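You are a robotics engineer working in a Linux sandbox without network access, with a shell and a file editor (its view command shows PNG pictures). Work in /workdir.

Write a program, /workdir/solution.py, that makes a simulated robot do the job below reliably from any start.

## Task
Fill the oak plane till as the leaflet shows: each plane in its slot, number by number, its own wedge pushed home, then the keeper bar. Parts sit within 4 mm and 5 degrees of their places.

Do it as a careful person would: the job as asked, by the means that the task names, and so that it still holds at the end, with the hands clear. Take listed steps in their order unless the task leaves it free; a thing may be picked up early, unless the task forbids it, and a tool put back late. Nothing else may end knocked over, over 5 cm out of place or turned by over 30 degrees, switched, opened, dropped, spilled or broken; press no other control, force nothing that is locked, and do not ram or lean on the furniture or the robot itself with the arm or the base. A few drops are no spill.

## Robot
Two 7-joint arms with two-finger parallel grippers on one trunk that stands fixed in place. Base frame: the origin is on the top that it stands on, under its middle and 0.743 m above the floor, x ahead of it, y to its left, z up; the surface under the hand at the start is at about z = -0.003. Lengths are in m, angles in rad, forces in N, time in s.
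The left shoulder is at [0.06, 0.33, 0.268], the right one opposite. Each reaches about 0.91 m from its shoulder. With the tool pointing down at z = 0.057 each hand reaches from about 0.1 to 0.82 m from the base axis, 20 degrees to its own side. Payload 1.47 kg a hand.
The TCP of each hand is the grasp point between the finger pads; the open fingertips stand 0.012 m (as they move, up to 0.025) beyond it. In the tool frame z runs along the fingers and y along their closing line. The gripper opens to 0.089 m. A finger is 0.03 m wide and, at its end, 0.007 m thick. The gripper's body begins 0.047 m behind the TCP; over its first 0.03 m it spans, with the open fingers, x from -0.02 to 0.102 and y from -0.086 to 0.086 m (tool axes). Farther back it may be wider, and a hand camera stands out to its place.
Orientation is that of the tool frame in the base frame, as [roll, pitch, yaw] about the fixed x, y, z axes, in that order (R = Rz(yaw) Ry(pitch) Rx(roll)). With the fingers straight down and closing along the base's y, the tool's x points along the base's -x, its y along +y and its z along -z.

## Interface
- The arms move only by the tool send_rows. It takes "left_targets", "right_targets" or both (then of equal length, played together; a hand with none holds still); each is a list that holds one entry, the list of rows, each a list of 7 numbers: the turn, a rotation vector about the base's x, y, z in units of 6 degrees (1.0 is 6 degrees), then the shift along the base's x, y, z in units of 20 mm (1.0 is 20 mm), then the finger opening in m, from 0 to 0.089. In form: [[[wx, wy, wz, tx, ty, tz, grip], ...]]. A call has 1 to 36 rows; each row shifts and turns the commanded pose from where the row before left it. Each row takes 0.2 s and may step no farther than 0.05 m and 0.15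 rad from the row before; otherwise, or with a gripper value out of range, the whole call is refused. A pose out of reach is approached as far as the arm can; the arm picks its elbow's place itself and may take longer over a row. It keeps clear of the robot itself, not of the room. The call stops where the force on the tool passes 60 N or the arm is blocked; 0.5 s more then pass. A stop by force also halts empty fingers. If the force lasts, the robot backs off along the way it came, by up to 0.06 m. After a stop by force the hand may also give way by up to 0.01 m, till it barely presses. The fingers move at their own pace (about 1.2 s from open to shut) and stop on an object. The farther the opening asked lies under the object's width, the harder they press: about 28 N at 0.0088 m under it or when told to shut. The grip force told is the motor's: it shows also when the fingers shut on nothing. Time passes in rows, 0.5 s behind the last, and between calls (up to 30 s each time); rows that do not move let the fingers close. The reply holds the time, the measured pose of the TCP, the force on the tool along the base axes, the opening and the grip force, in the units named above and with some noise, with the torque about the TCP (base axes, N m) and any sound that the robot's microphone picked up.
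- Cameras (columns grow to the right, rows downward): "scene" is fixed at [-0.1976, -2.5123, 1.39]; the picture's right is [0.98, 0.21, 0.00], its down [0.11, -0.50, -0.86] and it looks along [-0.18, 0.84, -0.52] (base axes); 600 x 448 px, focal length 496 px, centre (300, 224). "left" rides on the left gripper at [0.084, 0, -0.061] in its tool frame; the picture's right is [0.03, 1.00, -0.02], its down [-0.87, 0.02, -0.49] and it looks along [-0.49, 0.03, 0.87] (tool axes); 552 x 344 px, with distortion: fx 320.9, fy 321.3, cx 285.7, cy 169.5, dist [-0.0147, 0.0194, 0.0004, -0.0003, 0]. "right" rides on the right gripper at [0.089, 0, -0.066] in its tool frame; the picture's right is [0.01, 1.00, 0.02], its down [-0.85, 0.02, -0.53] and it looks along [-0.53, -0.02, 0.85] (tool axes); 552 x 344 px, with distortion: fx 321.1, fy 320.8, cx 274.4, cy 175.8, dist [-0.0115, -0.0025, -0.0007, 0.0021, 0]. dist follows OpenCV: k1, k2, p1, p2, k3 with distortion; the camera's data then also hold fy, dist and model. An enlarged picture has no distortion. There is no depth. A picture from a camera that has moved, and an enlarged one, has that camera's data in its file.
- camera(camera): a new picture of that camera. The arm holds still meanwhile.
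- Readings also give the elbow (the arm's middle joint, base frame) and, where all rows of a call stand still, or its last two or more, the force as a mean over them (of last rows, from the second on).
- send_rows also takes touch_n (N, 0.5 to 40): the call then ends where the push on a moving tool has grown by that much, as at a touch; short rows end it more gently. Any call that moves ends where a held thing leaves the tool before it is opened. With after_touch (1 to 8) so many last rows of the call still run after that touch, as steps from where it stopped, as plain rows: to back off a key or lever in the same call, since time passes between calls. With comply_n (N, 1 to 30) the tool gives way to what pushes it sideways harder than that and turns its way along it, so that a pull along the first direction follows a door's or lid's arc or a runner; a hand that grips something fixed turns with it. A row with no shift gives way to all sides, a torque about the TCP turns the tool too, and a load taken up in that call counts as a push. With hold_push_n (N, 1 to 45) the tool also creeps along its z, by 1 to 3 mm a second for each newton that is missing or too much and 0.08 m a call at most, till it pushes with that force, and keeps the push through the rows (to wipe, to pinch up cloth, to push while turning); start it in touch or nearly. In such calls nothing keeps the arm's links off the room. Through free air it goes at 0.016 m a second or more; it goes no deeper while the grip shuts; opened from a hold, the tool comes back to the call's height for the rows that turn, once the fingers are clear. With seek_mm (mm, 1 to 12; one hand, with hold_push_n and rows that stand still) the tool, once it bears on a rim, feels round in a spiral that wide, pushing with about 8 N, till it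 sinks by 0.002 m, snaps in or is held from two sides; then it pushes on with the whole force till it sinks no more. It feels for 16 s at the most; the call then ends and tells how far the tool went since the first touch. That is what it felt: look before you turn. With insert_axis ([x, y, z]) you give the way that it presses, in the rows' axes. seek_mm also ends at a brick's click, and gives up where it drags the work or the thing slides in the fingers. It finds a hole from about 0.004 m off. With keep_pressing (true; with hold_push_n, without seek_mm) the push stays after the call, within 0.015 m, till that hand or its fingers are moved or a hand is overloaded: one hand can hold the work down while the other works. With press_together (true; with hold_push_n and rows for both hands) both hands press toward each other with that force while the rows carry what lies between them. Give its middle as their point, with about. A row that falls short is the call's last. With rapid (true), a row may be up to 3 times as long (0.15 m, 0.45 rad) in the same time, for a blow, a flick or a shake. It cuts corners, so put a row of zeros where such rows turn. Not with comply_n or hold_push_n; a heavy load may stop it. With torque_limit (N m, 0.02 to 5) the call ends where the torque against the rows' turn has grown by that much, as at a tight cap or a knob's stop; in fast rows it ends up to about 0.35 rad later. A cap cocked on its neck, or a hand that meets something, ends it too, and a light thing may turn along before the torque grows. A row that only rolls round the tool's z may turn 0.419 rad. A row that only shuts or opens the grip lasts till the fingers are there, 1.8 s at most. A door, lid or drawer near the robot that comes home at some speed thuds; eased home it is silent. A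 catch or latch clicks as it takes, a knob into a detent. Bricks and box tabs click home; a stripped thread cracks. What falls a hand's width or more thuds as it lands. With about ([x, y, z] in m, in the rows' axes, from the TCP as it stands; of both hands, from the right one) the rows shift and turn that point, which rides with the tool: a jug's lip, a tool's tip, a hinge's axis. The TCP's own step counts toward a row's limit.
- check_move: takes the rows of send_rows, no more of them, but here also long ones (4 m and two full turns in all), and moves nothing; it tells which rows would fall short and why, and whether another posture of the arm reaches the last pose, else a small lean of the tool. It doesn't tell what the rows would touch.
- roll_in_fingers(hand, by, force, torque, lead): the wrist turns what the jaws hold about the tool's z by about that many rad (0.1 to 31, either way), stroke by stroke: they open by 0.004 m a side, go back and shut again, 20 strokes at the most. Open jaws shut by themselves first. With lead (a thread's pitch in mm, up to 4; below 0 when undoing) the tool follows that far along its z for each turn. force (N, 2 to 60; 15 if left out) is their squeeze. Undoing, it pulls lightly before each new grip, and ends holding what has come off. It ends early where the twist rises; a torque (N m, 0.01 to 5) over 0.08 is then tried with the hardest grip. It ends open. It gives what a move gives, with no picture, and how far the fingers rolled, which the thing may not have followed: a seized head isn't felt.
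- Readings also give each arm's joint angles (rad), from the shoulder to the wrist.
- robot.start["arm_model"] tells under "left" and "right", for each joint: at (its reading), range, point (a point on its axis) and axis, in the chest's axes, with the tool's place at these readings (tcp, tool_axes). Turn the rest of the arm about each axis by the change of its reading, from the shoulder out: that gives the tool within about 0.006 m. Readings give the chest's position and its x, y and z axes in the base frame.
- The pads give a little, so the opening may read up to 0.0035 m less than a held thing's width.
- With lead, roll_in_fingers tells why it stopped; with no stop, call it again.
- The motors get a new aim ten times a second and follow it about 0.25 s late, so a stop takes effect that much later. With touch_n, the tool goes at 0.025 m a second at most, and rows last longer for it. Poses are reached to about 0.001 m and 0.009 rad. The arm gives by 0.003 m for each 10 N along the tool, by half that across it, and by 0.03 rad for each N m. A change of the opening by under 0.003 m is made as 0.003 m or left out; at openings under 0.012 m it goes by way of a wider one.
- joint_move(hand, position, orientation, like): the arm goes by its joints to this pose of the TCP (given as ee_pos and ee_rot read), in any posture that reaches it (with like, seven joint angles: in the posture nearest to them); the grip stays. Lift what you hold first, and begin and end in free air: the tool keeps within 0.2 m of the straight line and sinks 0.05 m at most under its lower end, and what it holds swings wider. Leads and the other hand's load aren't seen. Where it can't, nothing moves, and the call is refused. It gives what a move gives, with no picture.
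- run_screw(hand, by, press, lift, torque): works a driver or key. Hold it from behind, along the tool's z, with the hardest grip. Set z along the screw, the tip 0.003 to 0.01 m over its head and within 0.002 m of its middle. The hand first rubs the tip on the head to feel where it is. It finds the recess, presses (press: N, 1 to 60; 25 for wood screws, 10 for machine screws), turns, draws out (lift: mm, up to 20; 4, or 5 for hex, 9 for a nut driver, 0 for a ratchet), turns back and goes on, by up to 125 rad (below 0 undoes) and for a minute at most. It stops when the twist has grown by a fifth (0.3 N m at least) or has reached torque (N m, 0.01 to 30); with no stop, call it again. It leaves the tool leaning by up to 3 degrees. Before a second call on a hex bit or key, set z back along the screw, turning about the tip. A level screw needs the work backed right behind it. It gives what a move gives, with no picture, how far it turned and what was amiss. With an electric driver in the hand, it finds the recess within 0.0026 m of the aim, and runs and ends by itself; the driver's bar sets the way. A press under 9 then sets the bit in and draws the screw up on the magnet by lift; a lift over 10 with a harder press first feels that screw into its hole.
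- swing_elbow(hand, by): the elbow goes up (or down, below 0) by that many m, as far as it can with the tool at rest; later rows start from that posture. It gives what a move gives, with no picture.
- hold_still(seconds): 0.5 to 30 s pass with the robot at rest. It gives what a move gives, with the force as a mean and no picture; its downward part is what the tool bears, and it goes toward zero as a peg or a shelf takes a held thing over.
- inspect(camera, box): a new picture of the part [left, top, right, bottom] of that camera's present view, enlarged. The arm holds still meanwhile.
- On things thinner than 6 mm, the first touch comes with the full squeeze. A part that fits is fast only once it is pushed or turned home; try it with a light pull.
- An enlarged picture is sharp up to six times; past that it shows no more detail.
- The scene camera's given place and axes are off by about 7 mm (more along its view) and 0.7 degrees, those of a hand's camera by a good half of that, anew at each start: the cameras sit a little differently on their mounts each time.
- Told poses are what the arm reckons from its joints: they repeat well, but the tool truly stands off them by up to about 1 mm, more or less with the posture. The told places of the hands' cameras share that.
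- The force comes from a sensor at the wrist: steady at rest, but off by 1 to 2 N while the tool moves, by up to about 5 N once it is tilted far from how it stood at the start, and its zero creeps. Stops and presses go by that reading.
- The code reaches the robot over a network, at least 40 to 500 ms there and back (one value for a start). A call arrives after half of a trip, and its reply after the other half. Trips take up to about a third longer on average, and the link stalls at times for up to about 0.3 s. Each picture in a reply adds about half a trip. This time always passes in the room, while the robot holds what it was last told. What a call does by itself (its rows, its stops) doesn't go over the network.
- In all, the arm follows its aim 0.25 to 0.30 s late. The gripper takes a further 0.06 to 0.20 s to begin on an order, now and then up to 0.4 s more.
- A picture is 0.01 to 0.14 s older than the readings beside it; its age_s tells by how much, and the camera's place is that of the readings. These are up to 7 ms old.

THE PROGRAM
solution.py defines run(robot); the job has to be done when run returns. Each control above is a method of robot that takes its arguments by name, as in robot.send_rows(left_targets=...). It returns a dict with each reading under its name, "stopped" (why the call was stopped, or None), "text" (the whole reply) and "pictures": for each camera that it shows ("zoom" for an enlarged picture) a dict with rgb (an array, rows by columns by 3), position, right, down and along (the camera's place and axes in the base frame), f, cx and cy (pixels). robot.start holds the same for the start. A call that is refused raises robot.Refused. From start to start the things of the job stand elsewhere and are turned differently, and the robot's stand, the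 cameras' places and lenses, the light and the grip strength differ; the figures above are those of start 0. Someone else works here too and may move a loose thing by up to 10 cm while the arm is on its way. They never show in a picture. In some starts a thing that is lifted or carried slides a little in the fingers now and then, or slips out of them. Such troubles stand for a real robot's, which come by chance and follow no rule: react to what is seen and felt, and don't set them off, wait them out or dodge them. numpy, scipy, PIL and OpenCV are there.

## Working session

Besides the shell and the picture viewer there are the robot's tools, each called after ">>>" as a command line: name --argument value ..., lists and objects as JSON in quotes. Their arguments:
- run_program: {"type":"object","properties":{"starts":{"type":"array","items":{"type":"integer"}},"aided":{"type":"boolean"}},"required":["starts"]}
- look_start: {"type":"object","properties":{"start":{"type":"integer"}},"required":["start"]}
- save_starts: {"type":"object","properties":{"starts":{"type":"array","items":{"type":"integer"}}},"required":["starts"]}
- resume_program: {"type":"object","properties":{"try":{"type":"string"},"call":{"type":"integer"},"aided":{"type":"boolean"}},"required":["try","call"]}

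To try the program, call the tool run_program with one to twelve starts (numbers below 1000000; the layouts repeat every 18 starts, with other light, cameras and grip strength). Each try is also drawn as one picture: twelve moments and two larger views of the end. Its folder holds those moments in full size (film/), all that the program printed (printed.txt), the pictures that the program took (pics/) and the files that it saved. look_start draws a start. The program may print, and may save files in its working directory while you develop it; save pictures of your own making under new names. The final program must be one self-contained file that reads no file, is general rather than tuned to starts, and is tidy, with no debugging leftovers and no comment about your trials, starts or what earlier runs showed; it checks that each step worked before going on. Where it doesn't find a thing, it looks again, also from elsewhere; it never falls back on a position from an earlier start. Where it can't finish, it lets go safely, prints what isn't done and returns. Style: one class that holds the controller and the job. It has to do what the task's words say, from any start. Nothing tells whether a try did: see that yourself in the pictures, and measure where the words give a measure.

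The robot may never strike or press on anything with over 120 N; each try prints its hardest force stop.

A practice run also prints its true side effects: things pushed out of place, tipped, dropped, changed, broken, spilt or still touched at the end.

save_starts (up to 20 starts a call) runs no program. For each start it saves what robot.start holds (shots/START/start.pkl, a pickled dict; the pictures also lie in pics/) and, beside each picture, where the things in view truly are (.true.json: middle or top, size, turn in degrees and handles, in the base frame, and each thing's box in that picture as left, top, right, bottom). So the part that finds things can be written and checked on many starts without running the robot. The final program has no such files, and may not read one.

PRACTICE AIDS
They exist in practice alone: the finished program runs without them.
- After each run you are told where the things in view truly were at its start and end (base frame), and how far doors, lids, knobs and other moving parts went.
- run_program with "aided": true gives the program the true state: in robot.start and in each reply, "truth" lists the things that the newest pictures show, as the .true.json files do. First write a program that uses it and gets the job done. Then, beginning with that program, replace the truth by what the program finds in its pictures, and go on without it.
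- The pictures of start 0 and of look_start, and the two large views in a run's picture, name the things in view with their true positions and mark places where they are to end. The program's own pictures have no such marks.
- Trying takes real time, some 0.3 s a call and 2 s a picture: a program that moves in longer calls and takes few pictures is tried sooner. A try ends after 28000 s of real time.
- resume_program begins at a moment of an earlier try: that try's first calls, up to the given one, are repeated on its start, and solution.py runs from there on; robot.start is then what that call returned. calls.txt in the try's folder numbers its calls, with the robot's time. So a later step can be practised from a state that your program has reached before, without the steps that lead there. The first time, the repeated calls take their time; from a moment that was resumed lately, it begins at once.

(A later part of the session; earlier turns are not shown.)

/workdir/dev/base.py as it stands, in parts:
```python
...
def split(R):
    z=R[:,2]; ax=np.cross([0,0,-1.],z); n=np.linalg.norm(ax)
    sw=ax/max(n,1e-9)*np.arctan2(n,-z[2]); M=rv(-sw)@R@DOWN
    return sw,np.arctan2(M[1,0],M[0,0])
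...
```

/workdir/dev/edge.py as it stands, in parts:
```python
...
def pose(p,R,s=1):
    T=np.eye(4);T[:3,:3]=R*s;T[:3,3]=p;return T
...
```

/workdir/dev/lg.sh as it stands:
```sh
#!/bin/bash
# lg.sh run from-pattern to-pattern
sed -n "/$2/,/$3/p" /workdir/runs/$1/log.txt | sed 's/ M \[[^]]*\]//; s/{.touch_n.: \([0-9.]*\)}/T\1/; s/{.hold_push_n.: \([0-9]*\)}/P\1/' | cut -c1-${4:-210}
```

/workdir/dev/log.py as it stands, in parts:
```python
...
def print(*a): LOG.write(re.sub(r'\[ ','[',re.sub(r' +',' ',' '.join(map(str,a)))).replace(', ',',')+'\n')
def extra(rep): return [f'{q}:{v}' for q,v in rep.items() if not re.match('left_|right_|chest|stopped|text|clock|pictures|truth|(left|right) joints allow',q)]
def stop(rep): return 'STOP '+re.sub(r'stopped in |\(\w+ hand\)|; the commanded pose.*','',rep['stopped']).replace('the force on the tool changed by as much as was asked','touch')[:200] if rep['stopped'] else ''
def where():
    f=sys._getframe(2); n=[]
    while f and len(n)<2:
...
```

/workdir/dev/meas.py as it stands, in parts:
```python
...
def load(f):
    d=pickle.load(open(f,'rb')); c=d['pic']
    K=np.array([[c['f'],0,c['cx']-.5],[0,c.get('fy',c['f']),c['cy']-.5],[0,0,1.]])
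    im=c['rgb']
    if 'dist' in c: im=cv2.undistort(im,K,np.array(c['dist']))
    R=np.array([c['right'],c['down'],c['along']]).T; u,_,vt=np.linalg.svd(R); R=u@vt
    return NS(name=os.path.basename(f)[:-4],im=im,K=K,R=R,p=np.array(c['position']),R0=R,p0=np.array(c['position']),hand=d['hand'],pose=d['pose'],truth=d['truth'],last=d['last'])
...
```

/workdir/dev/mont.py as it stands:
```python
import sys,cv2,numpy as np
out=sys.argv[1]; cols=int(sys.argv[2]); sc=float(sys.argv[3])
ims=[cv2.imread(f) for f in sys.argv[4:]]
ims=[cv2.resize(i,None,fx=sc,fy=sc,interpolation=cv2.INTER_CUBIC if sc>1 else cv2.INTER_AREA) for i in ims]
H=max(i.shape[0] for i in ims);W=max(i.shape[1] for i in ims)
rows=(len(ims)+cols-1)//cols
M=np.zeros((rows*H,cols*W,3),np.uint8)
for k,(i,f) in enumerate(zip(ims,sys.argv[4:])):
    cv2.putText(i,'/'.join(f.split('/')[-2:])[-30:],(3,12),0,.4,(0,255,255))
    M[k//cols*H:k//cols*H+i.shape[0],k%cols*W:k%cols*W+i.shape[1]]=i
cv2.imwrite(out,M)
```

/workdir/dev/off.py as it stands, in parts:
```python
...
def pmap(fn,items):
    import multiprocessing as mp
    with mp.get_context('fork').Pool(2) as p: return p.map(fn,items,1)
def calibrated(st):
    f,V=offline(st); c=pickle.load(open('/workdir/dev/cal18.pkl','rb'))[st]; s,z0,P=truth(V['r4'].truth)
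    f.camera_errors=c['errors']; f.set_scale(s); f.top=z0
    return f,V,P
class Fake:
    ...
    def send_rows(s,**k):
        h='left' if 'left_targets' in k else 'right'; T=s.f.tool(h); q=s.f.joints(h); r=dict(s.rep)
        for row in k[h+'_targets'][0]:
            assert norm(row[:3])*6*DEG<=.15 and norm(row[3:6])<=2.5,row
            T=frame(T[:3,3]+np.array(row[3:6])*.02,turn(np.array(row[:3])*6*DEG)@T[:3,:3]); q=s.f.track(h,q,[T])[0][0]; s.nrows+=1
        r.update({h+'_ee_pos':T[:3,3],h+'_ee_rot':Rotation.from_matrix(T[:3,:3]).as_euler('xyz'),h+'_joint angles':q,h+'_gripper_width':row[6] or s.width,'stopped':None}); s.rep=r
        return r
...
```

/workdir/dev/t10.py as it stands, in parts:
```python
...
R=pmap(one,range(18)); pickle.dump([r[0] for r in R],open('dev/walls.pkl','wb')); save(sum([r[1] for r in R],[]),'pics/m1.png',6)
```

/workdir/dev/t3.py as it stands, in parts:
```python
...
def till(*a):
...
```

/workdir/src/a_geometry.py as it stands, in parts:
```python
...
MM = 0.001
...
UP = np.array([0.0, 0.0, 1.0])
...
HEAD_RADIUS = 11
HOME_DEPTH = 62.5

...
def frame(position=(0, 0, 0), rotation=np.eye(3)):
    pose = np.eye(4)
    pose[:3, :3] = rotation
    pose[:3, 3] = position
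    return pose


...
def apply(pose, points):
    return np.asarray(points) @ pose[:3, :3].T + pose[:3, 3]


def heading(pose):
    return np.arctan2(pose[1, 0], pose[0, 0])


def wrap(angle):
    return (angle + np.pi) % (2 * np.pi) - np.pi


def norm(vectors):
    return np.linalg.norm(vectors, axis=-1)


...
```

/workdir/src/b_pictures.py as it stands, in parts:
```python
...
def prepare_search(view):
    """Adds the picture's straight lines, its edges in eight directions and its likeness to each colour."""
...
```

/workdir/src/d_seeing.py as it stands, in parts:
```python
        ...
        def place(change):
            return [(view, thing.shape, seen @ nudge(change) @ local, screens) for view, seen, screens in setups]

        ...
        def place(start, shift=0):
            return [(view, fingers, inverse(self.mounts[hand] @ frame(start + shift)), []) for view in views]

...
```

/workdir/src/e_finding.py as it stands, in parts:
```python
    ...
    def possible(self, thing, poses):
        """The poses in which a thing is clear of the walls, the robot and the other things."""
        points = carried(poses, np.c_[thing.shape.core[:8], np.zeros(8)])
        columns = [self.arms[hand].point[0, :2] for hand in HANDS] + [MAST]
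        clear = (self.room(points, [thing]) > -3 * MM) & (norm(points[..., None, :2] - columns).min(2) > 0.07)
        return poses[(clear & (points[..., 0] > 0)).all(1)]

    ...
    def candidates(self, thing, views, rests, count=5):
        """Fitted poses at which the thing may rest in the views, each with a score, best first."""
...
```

```bash
cd /workdir && cat dev/t10.py | head -12 && cat >> src/e_finding.py <<'EOF'

    def upright_rests(self, part):
        heights = (0, GROOVE_FLOOR) if part.kind == "wedge" else (0,)
        return [frame((self.top + height * MM) * UP) for height in heights]

    def find_parts(self, parts, views):
        """Finds the parts in the views, the clearest first, so that none takes another's place."""
        choices = {part.name: self.candidates(part, views, self.upright_rests(part)) for part in parts}
        while any(choices.values()):
            found = max((fits[0] for fits in choices.values() if fits), key=lambda found: found.score)
            part = found.thing
            if len(self.possible(part, found.pose[None])):
                part.pose, part.found = found.pose, choices.pop(part.name)
            else:
                choices[part.name] = [other for other in self.candidates(part, views, self.upright_rests(part))
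                                      if len(self.possible(part, other.pose[None]))]
EOF
sed -i 's/^HOME_DEPTH = 62.5/HOME_DEPTH = 62.5\nGROOVE_FLOOR = 8/' src/a_geometry.py
cat > dev/t16.py <<'EOF'
from off import *
def one(st):
    f,V,P=calibrated(st); t0=time.time(); views=[prepare_search(V[n]) for n in('r0','r1','r2','r3','l0','l1','l2','l3') if n in V]
    f.till.pose=P['till']; f.leaflet.pose=P['leaflet']; R=[]; f.walls=pickle.load(open('/workdir/dev/walls.pkl','rb'))[st]
    f.find_parts(f.planes+[f.keeper],views); f.find_parts(f.wedges,views)
    for t in f.parts:
        if t.pose is None: print(st,t.name,'none'); continue
        C=t.found; m=t.shape.middle
        err=[(norm(apply(c.pose,m)-apply(P[t.name],m))*1e3,abs(np.degrees(wrap(heading(c.pose)-heading(P[t.name]))))) for c in C]
        ok=[e[0]<6 and (e[1]<3 or t.kind=='keeper') for e in err]
        other=max([c.score for c,e in zip(C,err) if e[0]>25]+[0]); flip=max([c.score for c,e in zip(C,err) if e[0]<25 and e[1]>90]+[0])
        R.append((t.name,ok[0],C[0].score,C[0].share,C[0].tint,C[0].score-other,C[0].score-flip,err[0][0]))
        if not ok[0]: print(st,t.name,*['%.2f/%.2f:%.0f,%.0f'%(c.share,c.tint,*e) for c,e in zip(C,err)])
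    return R,time.time()-t0
O=pmap(one,range(18)); R=sum([o[0] for o in O],[]); print(np.array([o[1] for o in O]).round())
for n in sorted({r[0] for r in R}):
    A=np.array([r[2:] for r in R if r[0]==n and r[1]]); print('%-13s'%n,len(A),'mean',A.mean(0),'min',A.min(0))
EOF
cd dev && time python3 t16.py
```

```text
from off import *
def one(st):
    f,V,P=calibrated(st); t=time.time()
    a=f.find_wall([V[n] for n in('ls','l0','l3') if n in V],np.arange(75,105,1.)*DEG)
    b0=np.arctan2(-a[1][1],-a[1][0])
    b=f.find_wall([V[n] for n in('ls','l0','l3','rs','r2','r3') if n in V],b0-np.pi/2+np.arange(-2,2.1,1)*DEG)
    print(st,'left %.1f  %.1f deg %.3f'%(a[0],b0/DEG,-a[1][3]),' front %.1f %.1f %.3f'%(b[0],np.arctan2(-b[1][1],-b[1][0])/DEG,-b[1][3]),'start hand to wall %.3f'%(f.tool('left')[:3,3]@a[1][:3]-a[1][3]),'nearest plane centre %.3f'%min(P[c+' plane'][:3,3]@a[1][:3]-a[1][3] for c in COLOURS if c+' plane' in P),'till yaw %.0f'%(heading(P['till'])/DEG),'till-wall %.3f %.3f'%(P['till'][:3,3]@a[1][:3]-a[1][3],P['till'][:3,3]@b[1][:3]-b[1][3]),'%.1fs'%(time.time()-t))
    L=[]
    for n in('ls','l3' if 'l3' in V else 'l0'):
        v=V[n]; im=v.image[...,::-1].astype(np.uint8).copy()
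        for w in(a[1],b[1]):
            pts=w[:3]*w[3]+np.cross(UP,w[:3])*np.arange(-1,1,.02)[:,None]+f.top*UP; c=apply(inverse(f.camera_of(v)),pts)
5 black wedge 0.70/0.52:62,89 0.67/0.47:66,89 0.71/0.38:1,0 0.54/0.40:0,179 0.42/0.43:14,3
5 brown wedge 0.26/0.75:193,90
9 cream wedge 0.61/0.62:11,0 0.64/0.53:1,0 0.57/0.64:15,179 0.55/0.58:174,2 0.47/0.57:173,178
13 cream wedge 0.76/0.80:8,0 0.65/0.82:8,177 0.64/0.83:11,0 0.67/0.77:7,0 0.59/0.81:5,177
0 brown wedge 0.50/0.70:253,83 0.47/0.72:236,83 0.49/0.72:187,83 0.45/0.70:214,83 0.12/0.69:217,95
2 cream wedge 0.63/0.89:14,1 0.60/0.82:186,1 0.56/0.82:187,179 0.53/0.87:17,180 0.48/0.81:187,3
4 cream wedge 0.63/0.80:181,180 0.60/0.80:181,179 0.59/0.78:182,0 0.58/0.80:12,179 0.53/0.80:182,0
10 cream wedge 0.65/0.81:196,101 0.71/0.63:1,0 0.64/0.79:201,81 0.62/0.81:204,101 0.58/0.72:146,102
[25. 31. 32. 30. 33. 38. 23. 29. 25. 30. 26. 22. 28. 21. 24. 23. 23. 24.]
black plane   18 mean [1.05 0.78 0.62 0.69 0.08 1.54] min [0.92 0.63 0.49 0.14 0.02 0.41]
black wedge   17 mean [1.02 0.75 0.63 0.98 0.18 1.04] min [0.86 0.62 0.53 0.25 0.1  0.34]
brown plane   18 mean [1.06 0.78 0.63 0.29 0.09 1.54] min [0.87 0.67 0.44 0.11 0.04 0.46]
brown wedge   16 mean [1.03 0.73 0.68 0.58 0.27 1.18] min [0.92 0.68 0.56 0.16 0.08 0.56]
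cream plane   18 mean [1.09 0.79 0.69 0.66 0.07 1.54] min [0.9  0.67 0.45 0.1  0.04 0.28]
cream wedge   13 mean [1.06 0.76 0.7  0.28 0.63 1.42] min [0.94 0.64 0.55 0.01 0.07 0.54]
oak keeper    18 mean [1.15 0.84 0.73 0.95 0.01 0.94] min [0.95 0.68 0.51 0.11 0.   0.43]
orange plane  18 mean [1.07 0.79 0.65 0.83 0.07 1.38] min [0.89 0.64 0.52 0.19 0.03 0.33]
orange wedge  18 mean [1.02 0.73 0.67 0.64 0.12 1.36] min [0.9  0.59 0.49 0.11 0.06 0.41]
red plane     18 mean [1.09 0.81 0.63 0.72 0.09 1.37] min [0.96 0.72 0.44 0.13 0.06 0.37]
red wedge     18 mean [1.03 0.75 0.64 0.94 0.18 1.31] min [0.91 0.63 0.38 0.12 0.1  0.3 ]
real	4m10.234s
user	7m51.807s
sys	0m13.505s
```

```bash
cd /workdir && F=$(grep -h "measure_in_hand" runs/011_start1/log.txt | awk '{print $2}' | sed -n '1p;2p;5p;6p;9p' | sed 's|^|runs/011_start1/|; s|$|.jpg|'); G=$(grep -h "measure_in_hand" runs/011_start14/log.txt | awk '{print $2}' | tail -1); python3 dev/mont.py /tmp/b.png 3 1 $F runs/011_start14/$G.jpg; grep -h "measure_in_hand" runs/011_start{1,14}/log.txt | grep -v wedge | sed 's/measure_in_hand<insert//; s/at \[[^]]*\]//'
```

```text
 fit f0042_black_plane  share 0.84 of 20  change [-0. -0.3 -0.3 -0. 0.2 0.1]
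 fit f0062_orange_plane  share 0.84 of 22  change [-0.5 0.2 -0.3 0. 0.5 0. ]
 fit f0082_cream_plane  share 0.82 of 22  change [-1. 0.3 -0.1 0. 0. -0.1]
 fit f0102_red_plane  share 0.81 of 20  change [-0. 0.2 -0.1 0. 0.2 -0. ]
 fit f0122_brown_plane  share 0.85 of 24  change [0.3 0.1 -4.6 0. -0.1 -0. ]
 fit f0283_keeper_bar  share 0.04 of 8  change [0. -0. -0. -0. -0. 0.]
 fit f0043_black_plane  share 0.78 of 18  change [0.3 -0.6 -1.4 -0. 0. 0.1]
 fit f0063_orange_plane  share 0.80 of 17  change [-0.2 -0.1 -1.4 -0. 0. 0. ]
 fit f0083_cream_plane  share 0.79 of 18  change [1.8 0. -2.2 0. -0.4 -0.1]
 fit f0103_red_plane  share 0.81 of 18  change [1.8 -0.3 -1.6 -0. -0.3 -0.1]
 fit f0123_brown_plane  share 0.78 of 25  change [-0.1 -0.4 -1.2 -0. 0.2 0. ]
 fit f0286_keeper_bar  share 0.64 of 6  change [0.5 0.3 -0.7 0. -0.9 -0.2]
```

View /tmp/b.png

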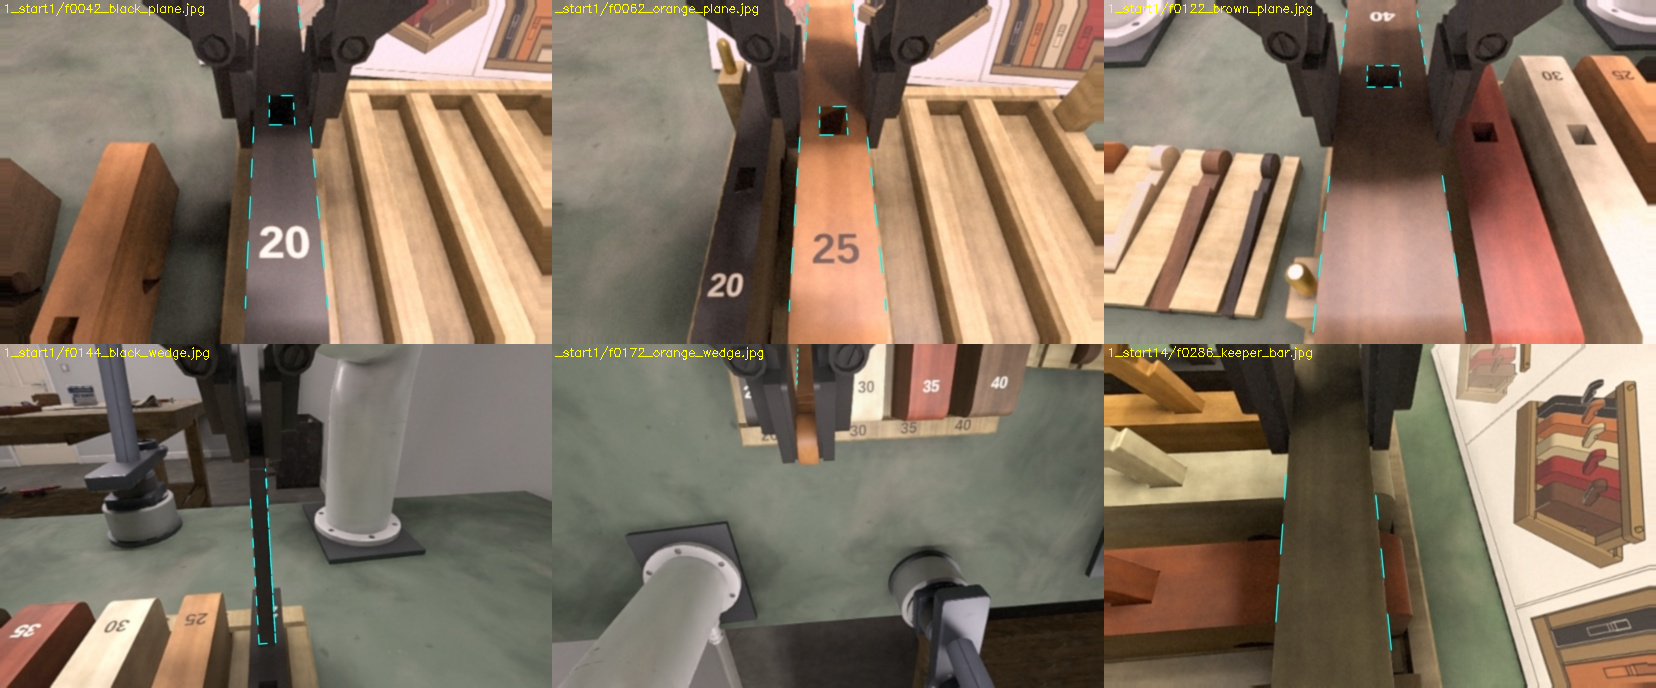

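```bash
cd /workdir && ls pics runs/011_start14/film runs/003_start0 runs/005_start0 | head -90 | tr '\n' ' '; cat start0/pics/000_right.json | head -30 | tr -d '\n '; ls shots/14/pics; grep -h "wedge" runs/011_start14/log.txt | grep -E "TRUE|MOVED" | awk '{k=$2; a[k]=$0} END{for(k in a) print a[k]}'; grep -h "plane" runs/011_start14/log.txt | grep -E "TRUE|MOVED" | awk '{k=$2; a[k]=$0} END{for(k in a) print a[k]}'; dev/lg.sh 011_start14 "= red wedge" "= brown wedge" 170 | tail -24
```

```text
pics: all_left.png all_right.png all_scene.png f0l.png f0r.png f5l.png f5r.png lay.png m1.png m2.png m3.png m4.png m5.png  runs/003_start0: calls.txt film film.png k.pkl k.png kz.pkl kz.png leaf.pkl leaf.png leaf0.pkl leaf0.png leaf1.pkl leaf1.png leaf2.pkl leaf2.png leaf3.pkl leaf3.png leaf4.pkl leaf4.png leaf5.pkl leaf5.png leaf6.pkl leaf6.png p.pkl p.png p2.pkl p2.png p2z.pkl p2z.png p2z_.pkl pics printed.txt pz.pkl pz.png solution.py till.pkl till.png till2.pkl till2.png till2z.pkl till2z.png till3.pkl till3.png till3z.pkl till3z.png tillz.pkl tillz.png w.pkl w.png w2.pkl w2.png w2z.pkl w2z.png wz.pkl wz.png  runs/005_start0: calls.txt f0.pkl f0.png f1.pkl f1.png f2.pkl f2.png f3.pkl f3.png film film.png h0.pkl h0.png h1.pkl h1.png h1z.pkl h1z.png {"position":[0.2966,0.0685,0.3908],"right":[-0.0063,0.9997,-0.0232],"down":[0.8499,0.0176,0.5267],"along":[0.5269,-0.0164,-0.8497],"f":321.1,"cx":274.4,"cy":175.8,"fy":320.8,"dist":[-0.0115,-0.0025,-0.0007,0.0021,0],"model":"radial","age_s":0.025}000_left.json
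000_left.png
000_left.true.json
000_right.json
000_right.png
000_right.true.json
000_scene.json
000_scene.png
000_scene.true.json
 TRUE orange wedge [0.334,0.114,0.086] -176.0 55 [0.032,0.14] by [21. 4. -30.]
 TRUE brown wedge [0.354,-0.043,0.086] -175.0 55 [0.032,0.14] by [10. 2. -16.]
 TRUE red wedge [0.347,0.013,0.086] -175.0 55 [0.032,0.14] by [5. 1. -8.]
 TRUE cream wedge [0.339,0.066,0.087] -176.0 55 [0.033,0.141] by [11. 2. -21.]
 TRUE black wedge [0.329,0.155,0.086] -174.0 55 [0.032,0.14] by [0. -3. 0.]
 MOVED orange plane [0.345,0.114,0.049] -174.0 0 [0.016,0.082] by [-1. 0. 0.]
 MOVED brown plane [0.366,-0.043,0.049] -173.0 0 [0.016,0.082] by [2. 0. 0.]
 MOVED red plane [0.356,0.013,0.049] -174.0 0 [0.016,0.082] by [1. 0. 0.]
 TRUE cream plane [0.349,0.065,0.049] -174.0 0 [0.016,0.082] by [1. -1. -19.]
 MOVED black plane [0.341,0.156,0.049] -174.0 0 [0.016,0.082] by [1. -1. 0.]
 TRUE red wedge [0.303,0.008,0.144] -173.0 55 [0.091,0.198] by [2. 0. -6.]
#234 360s r move<insert 1 [296.3 6.4 200.4] [-179.7 -4.8 -173.4] F [0.3,0.1,-0.2] g 12.0 28 
 TRUE red wedge [0.308,0.008,0.139] -173.0 55 [0.086,0.193] by [5. 0. -5.]
#235 364s r insert<_run_code 14 T5 [301.4 7.4 193.6] [-179.9 -4.7 -173.3] F [-1.6,0.7,2.4] g 12.0 28 
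 TRUE red wedge [0.313,0.009,0.132] -173.0 55 [0.079,0.186] by [5. 1. -7.]
 fit f0236_red_wedge measure_in_hand<insert share 0.77 of 13 at [275.4 4.5 165.6 0.1 54. 6.8] change [1. 0.1 -0. 0. -0.6 -0. ]
#237 365s r insert<_run_code 2 T6 [302. 6.4 192.3] [-179.7 -5.2 -173.3] F [1.5,1.0,-2.1] g 12.0 27 STOP row 1 : touch
 MOVED red plane [0.355,0.013,0.049] -174.0 1 [0.016,0.083] by [0. -1. 0.]
#238 366s r insert<_run_code 6 T8 [303.5 7.5 191.4] [-179.8 -5.3 -173.3] F [0.4,0.9,-0.4] g 12.0 28 STOP row 2 : touch
 MOVED red plane [0.356,0.013,0.049] -174.0 0 [0.016,0.082] by [1. 0. 0.]
 TRUE red wedge [0.315,0.008,0.13] -174.0 55 [0.076,0.184] by [2. 0. -1.]
#239 368s r insert<_run_code 8 P8 [304.9 7.9 191.2] [-179.8 -5.3 -173.2] F [-3.1,-0.3,7.1] g 12.0 28 
#240 371s r insert<_run_code 8 P20 [310.7 9.3 182.4] [-179.7 -5.2 -173.4] F [-6.9,-1.1,11.6] g 12.0 28 
 TRUE red wedge [0.322,0.01,0.121] -174.0 55 [0.067,0.175] by [6. 1. -9.]
#241 373s r insert<_run_code 8 P35 [330.6 11.4 155. ] [-179.8 -5.3 -173.4] F [-6.2,-1.0,11.4] g 12.0 28 
 TRUE red wedge [0.342,0.012,0.094] -174.0 55 [0.04,0.147] by [20. 2. -27.]
#242 375s r insert<_run_code 8 P45 [347. 13.8 130.8] [-179.7 -5.4 -173.4] F [-10.0,-2.2,15.7] g 12.0 28 
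 TRUE red wedge [0.347,0.013,0.086] -175.0 55 [0.032,0.14] by [5. 1. -8.]
 fit f0243_red_wedge measure_in_hand<insert share 0.57 of 13 at [318.2 10.2 102.6 -0.2 55.7 6.4] change [-0.9 0. -2.3 -0. 0.9 -0. ]
#244 377s r set_fingers<insert 1 [346.9 13.4 130.7] [-179.6 -5.6 -173.5] F [0.6,0.2,-0.2] g 20.4 0 
#245 379s r insert<_run_code 6 [350.5 11.7 192.6] [-179.7 -5.4 -173.5] F [0.6,0.4,-0.2] g 20.4 0 
#246 381s r set_fingers<insert 1 [350.6 11.8 192.5] [-179.7 -5.4 -173.5] F [0.4,0.2,-0.2] g 88.8 0 
 fit f0247_red_wedge measure<insert share 0.71 of 28 at [318. 10.6 103.1 -0.2 55.6 6.4] change [-0.5 0.2 -0.2 -0. -0. 0. ]
===== brown wedge
```

View /workdir/runs/011_start14/film.png

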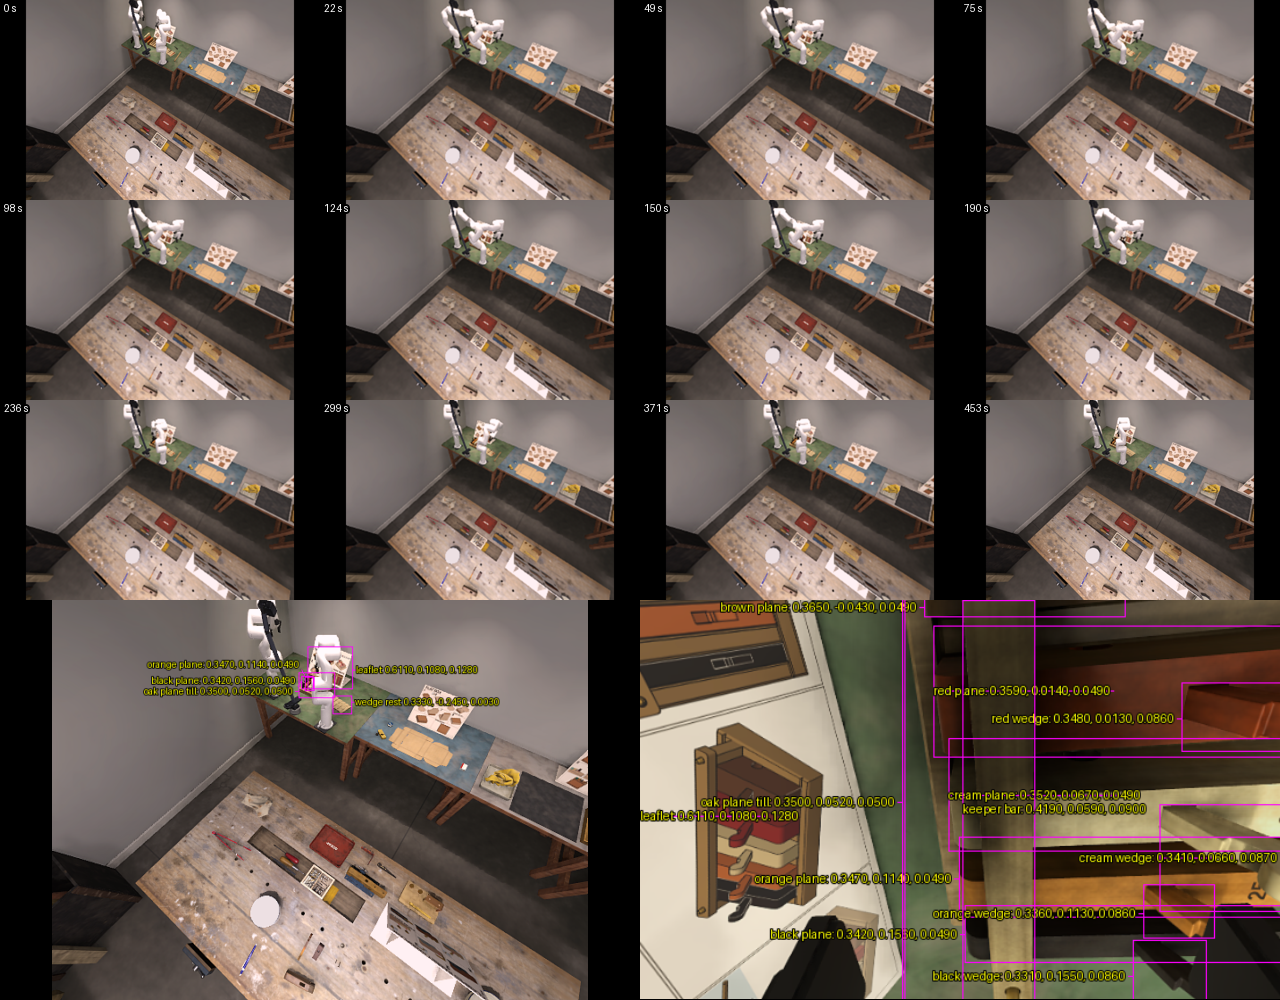

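```bash
cd /workdir && python3 dev/mont.py /tmp/b.png 4 0.7 runs/003_start0/leaf{,0,1,2,3,4,5,6}.png
```

```text
(no output)
```

View /tmp/b.png

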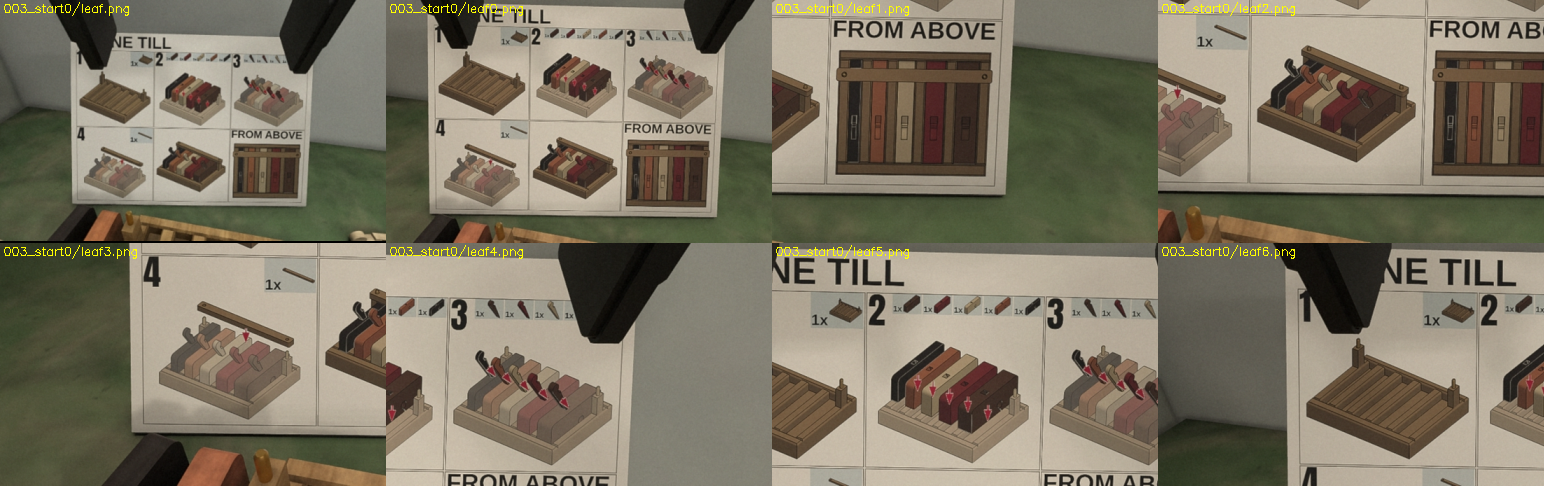

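```bash
cd /workdir/dev && python3 - <<'EOF'
from off import *
im=cv2.imread('/workdir/runs/003_start0/leaf1.png').astype(np.float32)
src=(np.array([[840,50],[992,52],[988,178],[835,176]])-[772,0])/.7
dst=np.array([[-138.8,115],[138.8,115],[138.8,-115],[-138.8,-115]]); S=4
H=cv2.getPerspectiveTransform(src.astype(np.float32),np.c_[(dst[:,0]+150)*S,(125-dst[:,1])*S].astype(np.float32))
w=cv2.warpPerspective(im,H,(300*S,250*S),flags=cv2.INTER_CUBIC)
from scipy.signal import find_peaks
for y,sg in((15,-1),(64,-1),(108,1),(-39,-1)):
    c=int((150-y)*S); p=w[:,c-8:c+8].mean((1,2)); k=find_peaks(sg*p,prominence=3)[0]; print(y,125-k/S)
cv2.imwrite('/tmp/b.png',(255*(w[300:,:800].clip(0,255)/160).clip(0,1)**.8))
EOF
```

```text
15 [ 120.    113.    109.    100.5    98.     82.25   70.5    59.25   51.75   40.     31.5     7.25   -4.     -7.25  -17.    -21.25  -24.75  -46.75  -53.75  -74.75  -90.    -92.25  -99.25 -109.75]
64 [ 113.25  106.5   101.25   97.75   83.     67.75   61.75   58.5    27.25   16.5    11.5    -4.    -12.75  -16.5   -20.75  -24.5   -46.5   -75.    -89.75  -97.25 -109.5  -115.25]
108 [ 117.5   110.5   103.75   89.25   82.25   61.     21.     -4.25  -17.    -20.75  -24.75  -29.    -46.75  -51.75  -88.75  -95.25 -113.25]
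-39 [ 118.25  112.75  104.25  101.     97.     82.75   77.25   57.5    51.25   25.5    -4.25  -16.75  -21.    -24.75  -46.75  -55.75  -61.25  -89.25  -92.5  -110.25 -119.  ][ WARN:0@0.435] global loadsave.cpp:1063 imwrite_ Unsupported depth image for selected encoder is fallbacked to CV_8U.
```

View /tmp/b.png

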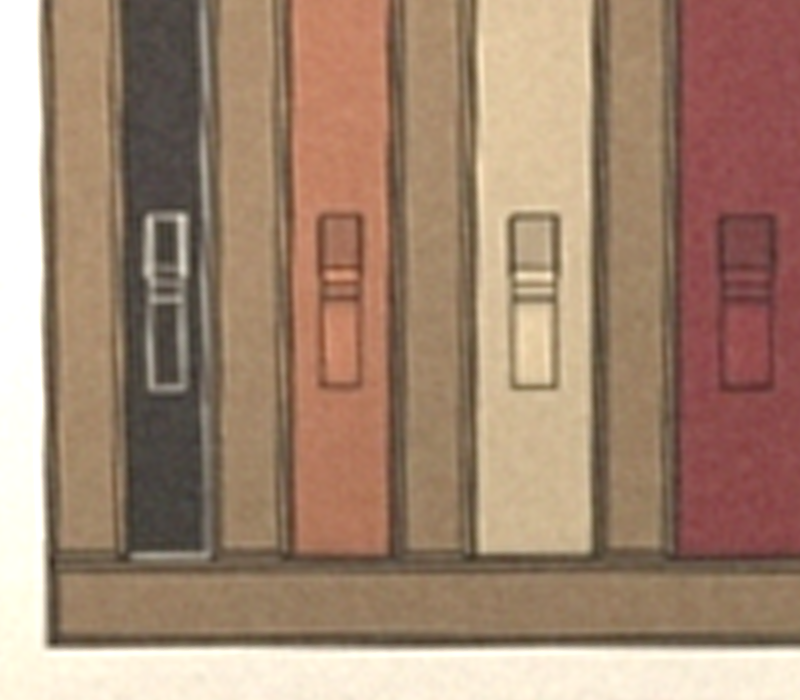

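```bash
cd /workdir && python3 - <<'EOF'
import re,numpy as np
np.set_printoptions(precision=0,suppress=True)
for r in('011_start1','011_start14','011_start10'):
    for blk in open(f'runs/{r}/log.txt').read().split('===== ')[6:11 if r[-2:]!='10' else 8]:
        out=[];p0=None
        for l in blk.split('\n'):
            m=re.search(r"insert<_run_code \d+ \{'(\w)\w+': (\d+)\} \[([^]]*)\] \[([^]]*)\] F \[([^]]*)\] M \[([^]]*)\]",l)
            if m:
                p=np.array(m[3].split(),float);F=np.array(m[5].split(','),float); p0=p if p0 is None else p0
                out.append('%s%s:%.0fmm %.0fN y%.0f%s'%(m[1],m[2],np.linalg.norm(p-p0),np.linalg.norm(F),F[1],'!' if 'STOP' in l else ''))
        print(r[4:],blk.split('\n')[0][:3],re.search(r'\((4,.*)\)',blk)[1],' | '.join(out))
EOF
```

```text
start1 bla 4,20,9,180,6 t5:0mm 1N y-0 | t6:16mm 3N y-0! | t8:55mm 1N y-0! | h8:55mm 9N y-2 | h20:56mm 20N y-2 | h35:73mm 29N y-6 | h45:90mm 46N y-14
start1 ora 4,0,9,0,6 t5:0mm 1N y-1 | t6:8mm 2N y-0! | t8:53mm 2N y-0! | h8:56mm 7N y-1 | h20:59mm 21N y-4 | h35:75mm 29N y-7 | h45:87mm 46N y-13
start1 cre 4,10,9,180,6 t5:0mm 1N y-0 | t6:20mm 5N y-2 | t8:55mm 1N y-1! | h8:55mm 7N y-2 | h20:55mm 20N y-4 | h35:72mm 29N y-8 | h45:87mm 48N y-14
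start1 red 4,0,9,0,6 t5:0mm 1N y-1 | t6:21mm 3N y-2 | t8:50mm 3N y-1! | h8:53mm 9N y-2 | h20:57mm 21N y-5 | h35:63mm 36N y-8 | h45:85mm 43N y-11
start1 bro 4,50,9,180,6 t5:0mm 0N y-0 | t6:20mm 4N y-1 | t8:56mm 1N y-0! | h8:56mm 9N y-2 | h20:57mm 20N y-3 | h35:72mm 33N y-5 | h45:99mm 40N y-8
start14 bla 4,50,9,180,6 t5:0mm 2N y0 | t6:2mm 1N y0! | t8:2mm 2N y0! | h8:5mm 8N y-1 | h20:24mm 9N y-1 | h35:64mm 20N y-4 | h45:101mm 32N y-9
start14 ora 4,50,9,180,6 t5:0mm 0N y0 | t6:3mm 1N y1! | t8:4mm 1N y0! | h8:5mm 8N y-1 | h20:22mm 11N y-2 | h35:59mm 23N y-4 | h45:101mm 21N y-5
start14 cre 4,50,9,180,6 t5:0mm 1N y1 | t6:0mm 1N y1! | t8:1mm 1N y1! | h8:1mm 7N y0 | h20:5mm 18N y-2 | h35:33mm 18N y-2 | h45:72mm 25N y-5
start14 red 4,50,9,0,6 t5:0mm 3N y1 | t6:2mm 3N y1! | t8:3mm 1N y1! | h8:4mm 8N y-0 | h20:15mm 14N y-1 | h35:49mm 13N y-1 | h45:78mm 19N y-2
start14 bro 4,40,9,180,6 t5:0mm 1N y1 | t6:4mm 1N y0! | t8:4mm 2N y1! | h8:5mm 7N y-0 | h20:12mm 14N y-1 | h35:39mm 14N y-1 | h45:61mm 40N y-7
start10 bla 4,0,9,0,6 t5:0mm 2N y-0 | t6:18mm 3N y-0! | t8:56mm 2N y-0! | h8:56mm 8N y-1 | h20:57mm 22N y-5 | h35:80mm 23N y-5 | h45:85mm 44N y-10
start10 ora 4,20,9,180,6 t5:0mm 1N y-0 | t6:19mm 3N y-2 | t8:51mm 3N y-0! | h8:54mm 8N y-2 | h20:56mm 20N y-6 | h35:78mm 15N y-4 | h45:92mm 47N y-12
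```

```bash
cd /workdir && dev/lg.sh 011_start14 "= red wedge" "= brown wedge" 170 | grep -E "^#23[0-4]|fit f023[0-3]"; cat > solution.py <<'EOF'
import numpy as np
np.set_printoptions(precision=1,suppress=True,linewidth=200)
def run(robot):
    a=np.radians(6.6); ax=np.array([np.cos(a)*.574,np.sin(a)*.574,-.819]); lat=np.array([-np.sin(a),np.cos(a),0]); B=np.array([ax,lat,np.cross(ax,lat)])
    def go(d,n=2,**k): return robot.send_rows(right_targets=[[[0,0,0,*(np.array(d)/20/n),0]]*n],**k)
    def tr(r): return [(o['name'][4],(np.array(o['centre'])*1e3).round().astype(int).tolist(),o['tilt']) for o in r['truth'] if o['name'].startswith('red ')]
    for off in (0,1,-1,2,-2):
        go(lat*off); out=[]
        for k in range(5):
            r=go(ax*(5 if k==0 else 2.5)); out.append(B@r['right_contact_force'])
        print(off,*out,tr(r))
        r=go(-ax*15,4); print('   back',B@r['right_contact_force'],tr(r)); go(-lat*off)
EOF
```

```text
#230 358s r move<travel 4 [289.7 6.5 210.9] [-179.7 -4.7 -173.4] F [0.2,0.1,-0.2] g 12.0 28 
 fit f0231_red_wedge measure_in_hand<insert share 0.73 of 13 at [263.1 3. 184.1 -0.2 54.6 6.5] change [0.8 -0. -1.4 -0. -0.3 -0. ]
 fit f0232_red_plane measure<insert share 0.80 of 25 at [353.2 13. 16.8 -0.1 -0.2 6.5] change [0.6 0.1 0. 0. -0. 0.1]
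#233 359s r move<insert 1 [291.2 6.5 205.6] [-179.7 -4.7 -173.4] F [0.2,0.3,-0.1] g 12.0 28 
#234 360s r move<insert 1 [296.3 6.4 200.4] [-179.7 -4.8 -173.4] F [0.3,0.1,-0.2] g 12.0 28 
```

>>> resume_program --try "011_start14" --call 234 --aided true

```text
start 14: the program ran to its end; ended at 406 s after 40 calls; force stops 0; side effects: tl wedge3 is still touched; picture: runs/012_start14/film.png
truly, at the start (base frame, m): black plane middle [0.119, 0.545, 0.029], turned -148.0 degrees; black wedge middle [0.525, -0.263, 0.007], turned -109.0 degrees; orange plane middle [0.312, 0.225, 0.029], turned -169.0 degrees; orange wedge middle [0.344, -0.156, 0.015], turned -5.0 degrees; cream plane middle [0.383, 0.387, 0.029], turned -168.0 degrees; cream wedge middle [0.34, -0.201, 0.015], turned -5.0 degrees; red plane middle [0.316, 0.311, 0.029], turned -179.0 degrees; brown plane middle [0.201, 0.451, 0.029], turned -165.0 degrees; brown wedge middle [0.336, -0.245, 0.015], turned -5.0 degrees; keeper bar middle [0.347, -0.44, 0.003], turned -167.0 degrees; oak plane till middle [0.347, 0.051, 0.05], turned -84.0 degrees; leaflet middle [0.611, 0.108, 0.128], turned -84.0 degrees; wedge rest middle [0.333, -0.245, 0.003], turned -95.0 degrees
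truly, at the end (base frame, m): black plane middle [0.341, 0.155, 0.049], turned -174.0 degrees; black wedge middle [0.33, 0.155, 0.086], turned -174.0 degrees; orange plane middle [0.346, 0.114, 0.049], turned -174.0 degrees; orange wedge middle [0.334, 0.113, 0.086], turned -174.0 degrees; cream plane middle [0.351, 0.066, 0.049], turned -174.0 degrees; cream wedge middle [0.339, 0.065, 0.087], turned -175.0 degrees; red plane middle [0.354, 0.014, 0.058], turned -174.0 degrees; red wedge middle [0.309, 0.01, 0.14], turned -174.0 degrees; brown plane middle [0.361, -0.043, 0.049], turned -173.0 degrees; brown wedge middle [0.336, -0.245, 0.015], turned -5.0 degrees; keeper bar middle [0.347, -0.44, 0.003], turned -167.0 degrees; oak plane till middle [0.349, 0.051, 0.05], turned -84.0 degrees; wedge rest middle [0.333, -0.245, 0.003], turned -95.0 degrees; leaflet middle [0.611, 0.108, 0.128], turned -84.0 degrees
0 [0.4 0.1 0.1] [0.4 0.3 0.2] [-3.3 -0.1  0.4] [-6.4 -0.7  1. ] [-11.4  -0.8   0.6] [('p', [357, 14, 49], 0)]
   back [4.6 0.2 0.4] [('p', [354, 13, 57], 2)]
1 [ 2.9 -0.1 -1.3] [ 2.   0.  -0.6] [-2.1  0.3  1.2] [-6.7 -0.3  1.4] [-12.2  -0.6   1.4] [('p', [357, 15, 49], 0)]
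   back [4.7 0.  0.6] [('p', [354, 13, 57], 2)]
-1 [ 2.7  0.5 -1.4] [ 2.6  0.3 -1.2] [ 0.6  0.7 -0.6] [-4.2  0.1  0.8] [-9.3 -0.9  0.7] [('p', [357, 14, 49], 0)]
   back [4.4 0.1 0.4] [('p', [354, 13, 58], 2)]
2 [ 2.7  0.1 -1.2] [ 2.8 -0.1 -1.1] [ 0.2 -0.8  0.1] [-4.  -1.1  1.1] [-9.5 -1.6  0.7] [('p', [357, 15, 49], 1)]
   back [ 4.6 -0.   0.1] [('p', [354, 15, 58], 2)]
-2 [ 2.5  0.5 -1.3] [ 2.6  0.1 -1.4] [ 1.1  0.6 -0.2] [-4.4  0.   0.5] [-9.5 -1.1  0.7] [('p', [357, 14, 49], 0)]
   back [4.5 0.2 0.5] [('p', [354, 13, 58], 2)]
```

```bash
cd /workdir && cat > solution.py <<'EOF'
import numpy as np
np.set_printoptions(precision=1,suppress=True,linewidth=200)
def run(robot):
    a=np.radians(6.6); ax=np.array([np.cos(a)*.574,np.sin(a)*.574,-.819]); lat=np.array([-np.sin(a),np.cos(a),0]); B=np.array([ax,lat,np.cross(ax,lat)]); p0=np.array(robot.start['right_ee_pos'])
    def go(d,n=2,**k): return robot.send_rows(right_targets=[[[0,0,0,*(np.array(d)/20/n),0]]*n],**k)
    def tr(r): return [(o['name'][4],(np.array(o['centre'])*1e3).round().astype(int).tolist(),o['tilt']) for o in r['truth'] if o['name'].startswith('red ')]
    for off in (3.5,-3.5,2.5,-2.5,2,-2,1.5,-1.5,1,-1,.5,-.5):
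        go(lat*off); go(ax*7.5); r=go(ax*5,4); F=B@r['right_contact_force']
        print(off,B@(r['right_ee_pos']-p0)*1e3,F,tr(r),end=' ')
        r=go(-ax*7,3); F=B@r['right_contact_force']; print('back',F)
        if F[0]>2: break
        go(-ax*5.5-lat*off)
EOF
```

```text
(no output)
```

>>> resume_program --try "011_start14" --call 234 --aided true

```text
start 14: the program ran to its end; ended at 377 s after 14 calls; force stops 0; side effects: tl wedge3 is still touched; picture: runs/013_start14/film.png
truly, at the start (base frame, m): black plane middle [0.119, 0.545, 0.029], turned -148.0 degrees; black wedge middle [0.525, -0.263, 0.007], turned -109.0 degrees; orange plane middle [0.312, 0.225, 0.029], turned -169.0 degrees; orange wedge middle [0.344, -0.156, 0.015], turned -5.0 degrees; cream plane middle [0.383, 0.387, 0.029], turned -168.0 degrees; cream wedge middle [0.34, -0.201, 0.015], turned -5.0 degrees; red plane middle [0.316, 0.311, 0.029], turned -179.0 degrees; brown plane middle [0.201, 0.451, 0.029], turned -165.0 degrees; brown wedge middle [0.336, -0.245, 0.015], turned -5.0 degrees; keeper bar middle [0.347, -0.44, 0.003], turned -167.0 degrees; oak plane till middle [0.347, 0.051, 0.05], turned -84.0 degrees; leaflet middle [0.611, 0.108, 0.128], turned -84.0 degrees; wedge rest middle [0.333, -0.245, 0.003], turned -95.0 degrees
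truly, at the end (base frame, m): black plane middle [0.341, 0.155, 0.049], turned -174.0 degrees; black wedge middle [0.33, 0.155, 0.086], turned -174.0 degrees; orange plane middle [0.346, 0.114, 0.049], turned -174.0 degrees; orange wedge middle [0.334, 0.113, 0.086], turned -174.0 degrees; cream plane middle [0.351, 0.066, 0.049], turned -174.0 degrees; cream wedge middle [0.339, 0.066, 0.087], turned -175.0 degrees; red plane middle [0.355, 0.014, 0.051], turned -174.0 degrees; red wedge middle [0.312, 0.01, 0.134], turned -175.0 degrees; brown plane middle [0.361, -0.043, 0.049], turned -173.0 degrees; brown wedge middle [0.336, -0.245, 0.015], turned -5.0 degrees; keeper bar middle [0.347, -0.44, 0.003], turned -167.0 degrees; oak plane till middle [0.349, 0.051, 0.05], turned -84.0 degrees; wedge rest middle [0.333, -0.245, 0.003], turned -95.0 degrees; leaflet middle [0.611, 0.108, 0.128], turned -84.0 degrees
3.5 [6.7 5.8 2.9] [-14.8  -1.8   2.6] [('p', [357, 14, 49], 0), ('w', [314, 14, 135], 55)] back [0.3 0.9 1.1]
-3.5 [ 7.2 -0.6  2.4] [-13.5  -0.2   1.8] [('p', [357, 14, 49], 0), ('w', [314, 7, 135], 54)] back [ 0.3 -0.   0.2]
2.5 [10.   3.3  0.1] [-5.8 -1.2 -0.1] [('p', [357, 15, 49], 0), ('w', [314, 11, 132], 54)] back [ 3.2  0.1 -0.5]
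```

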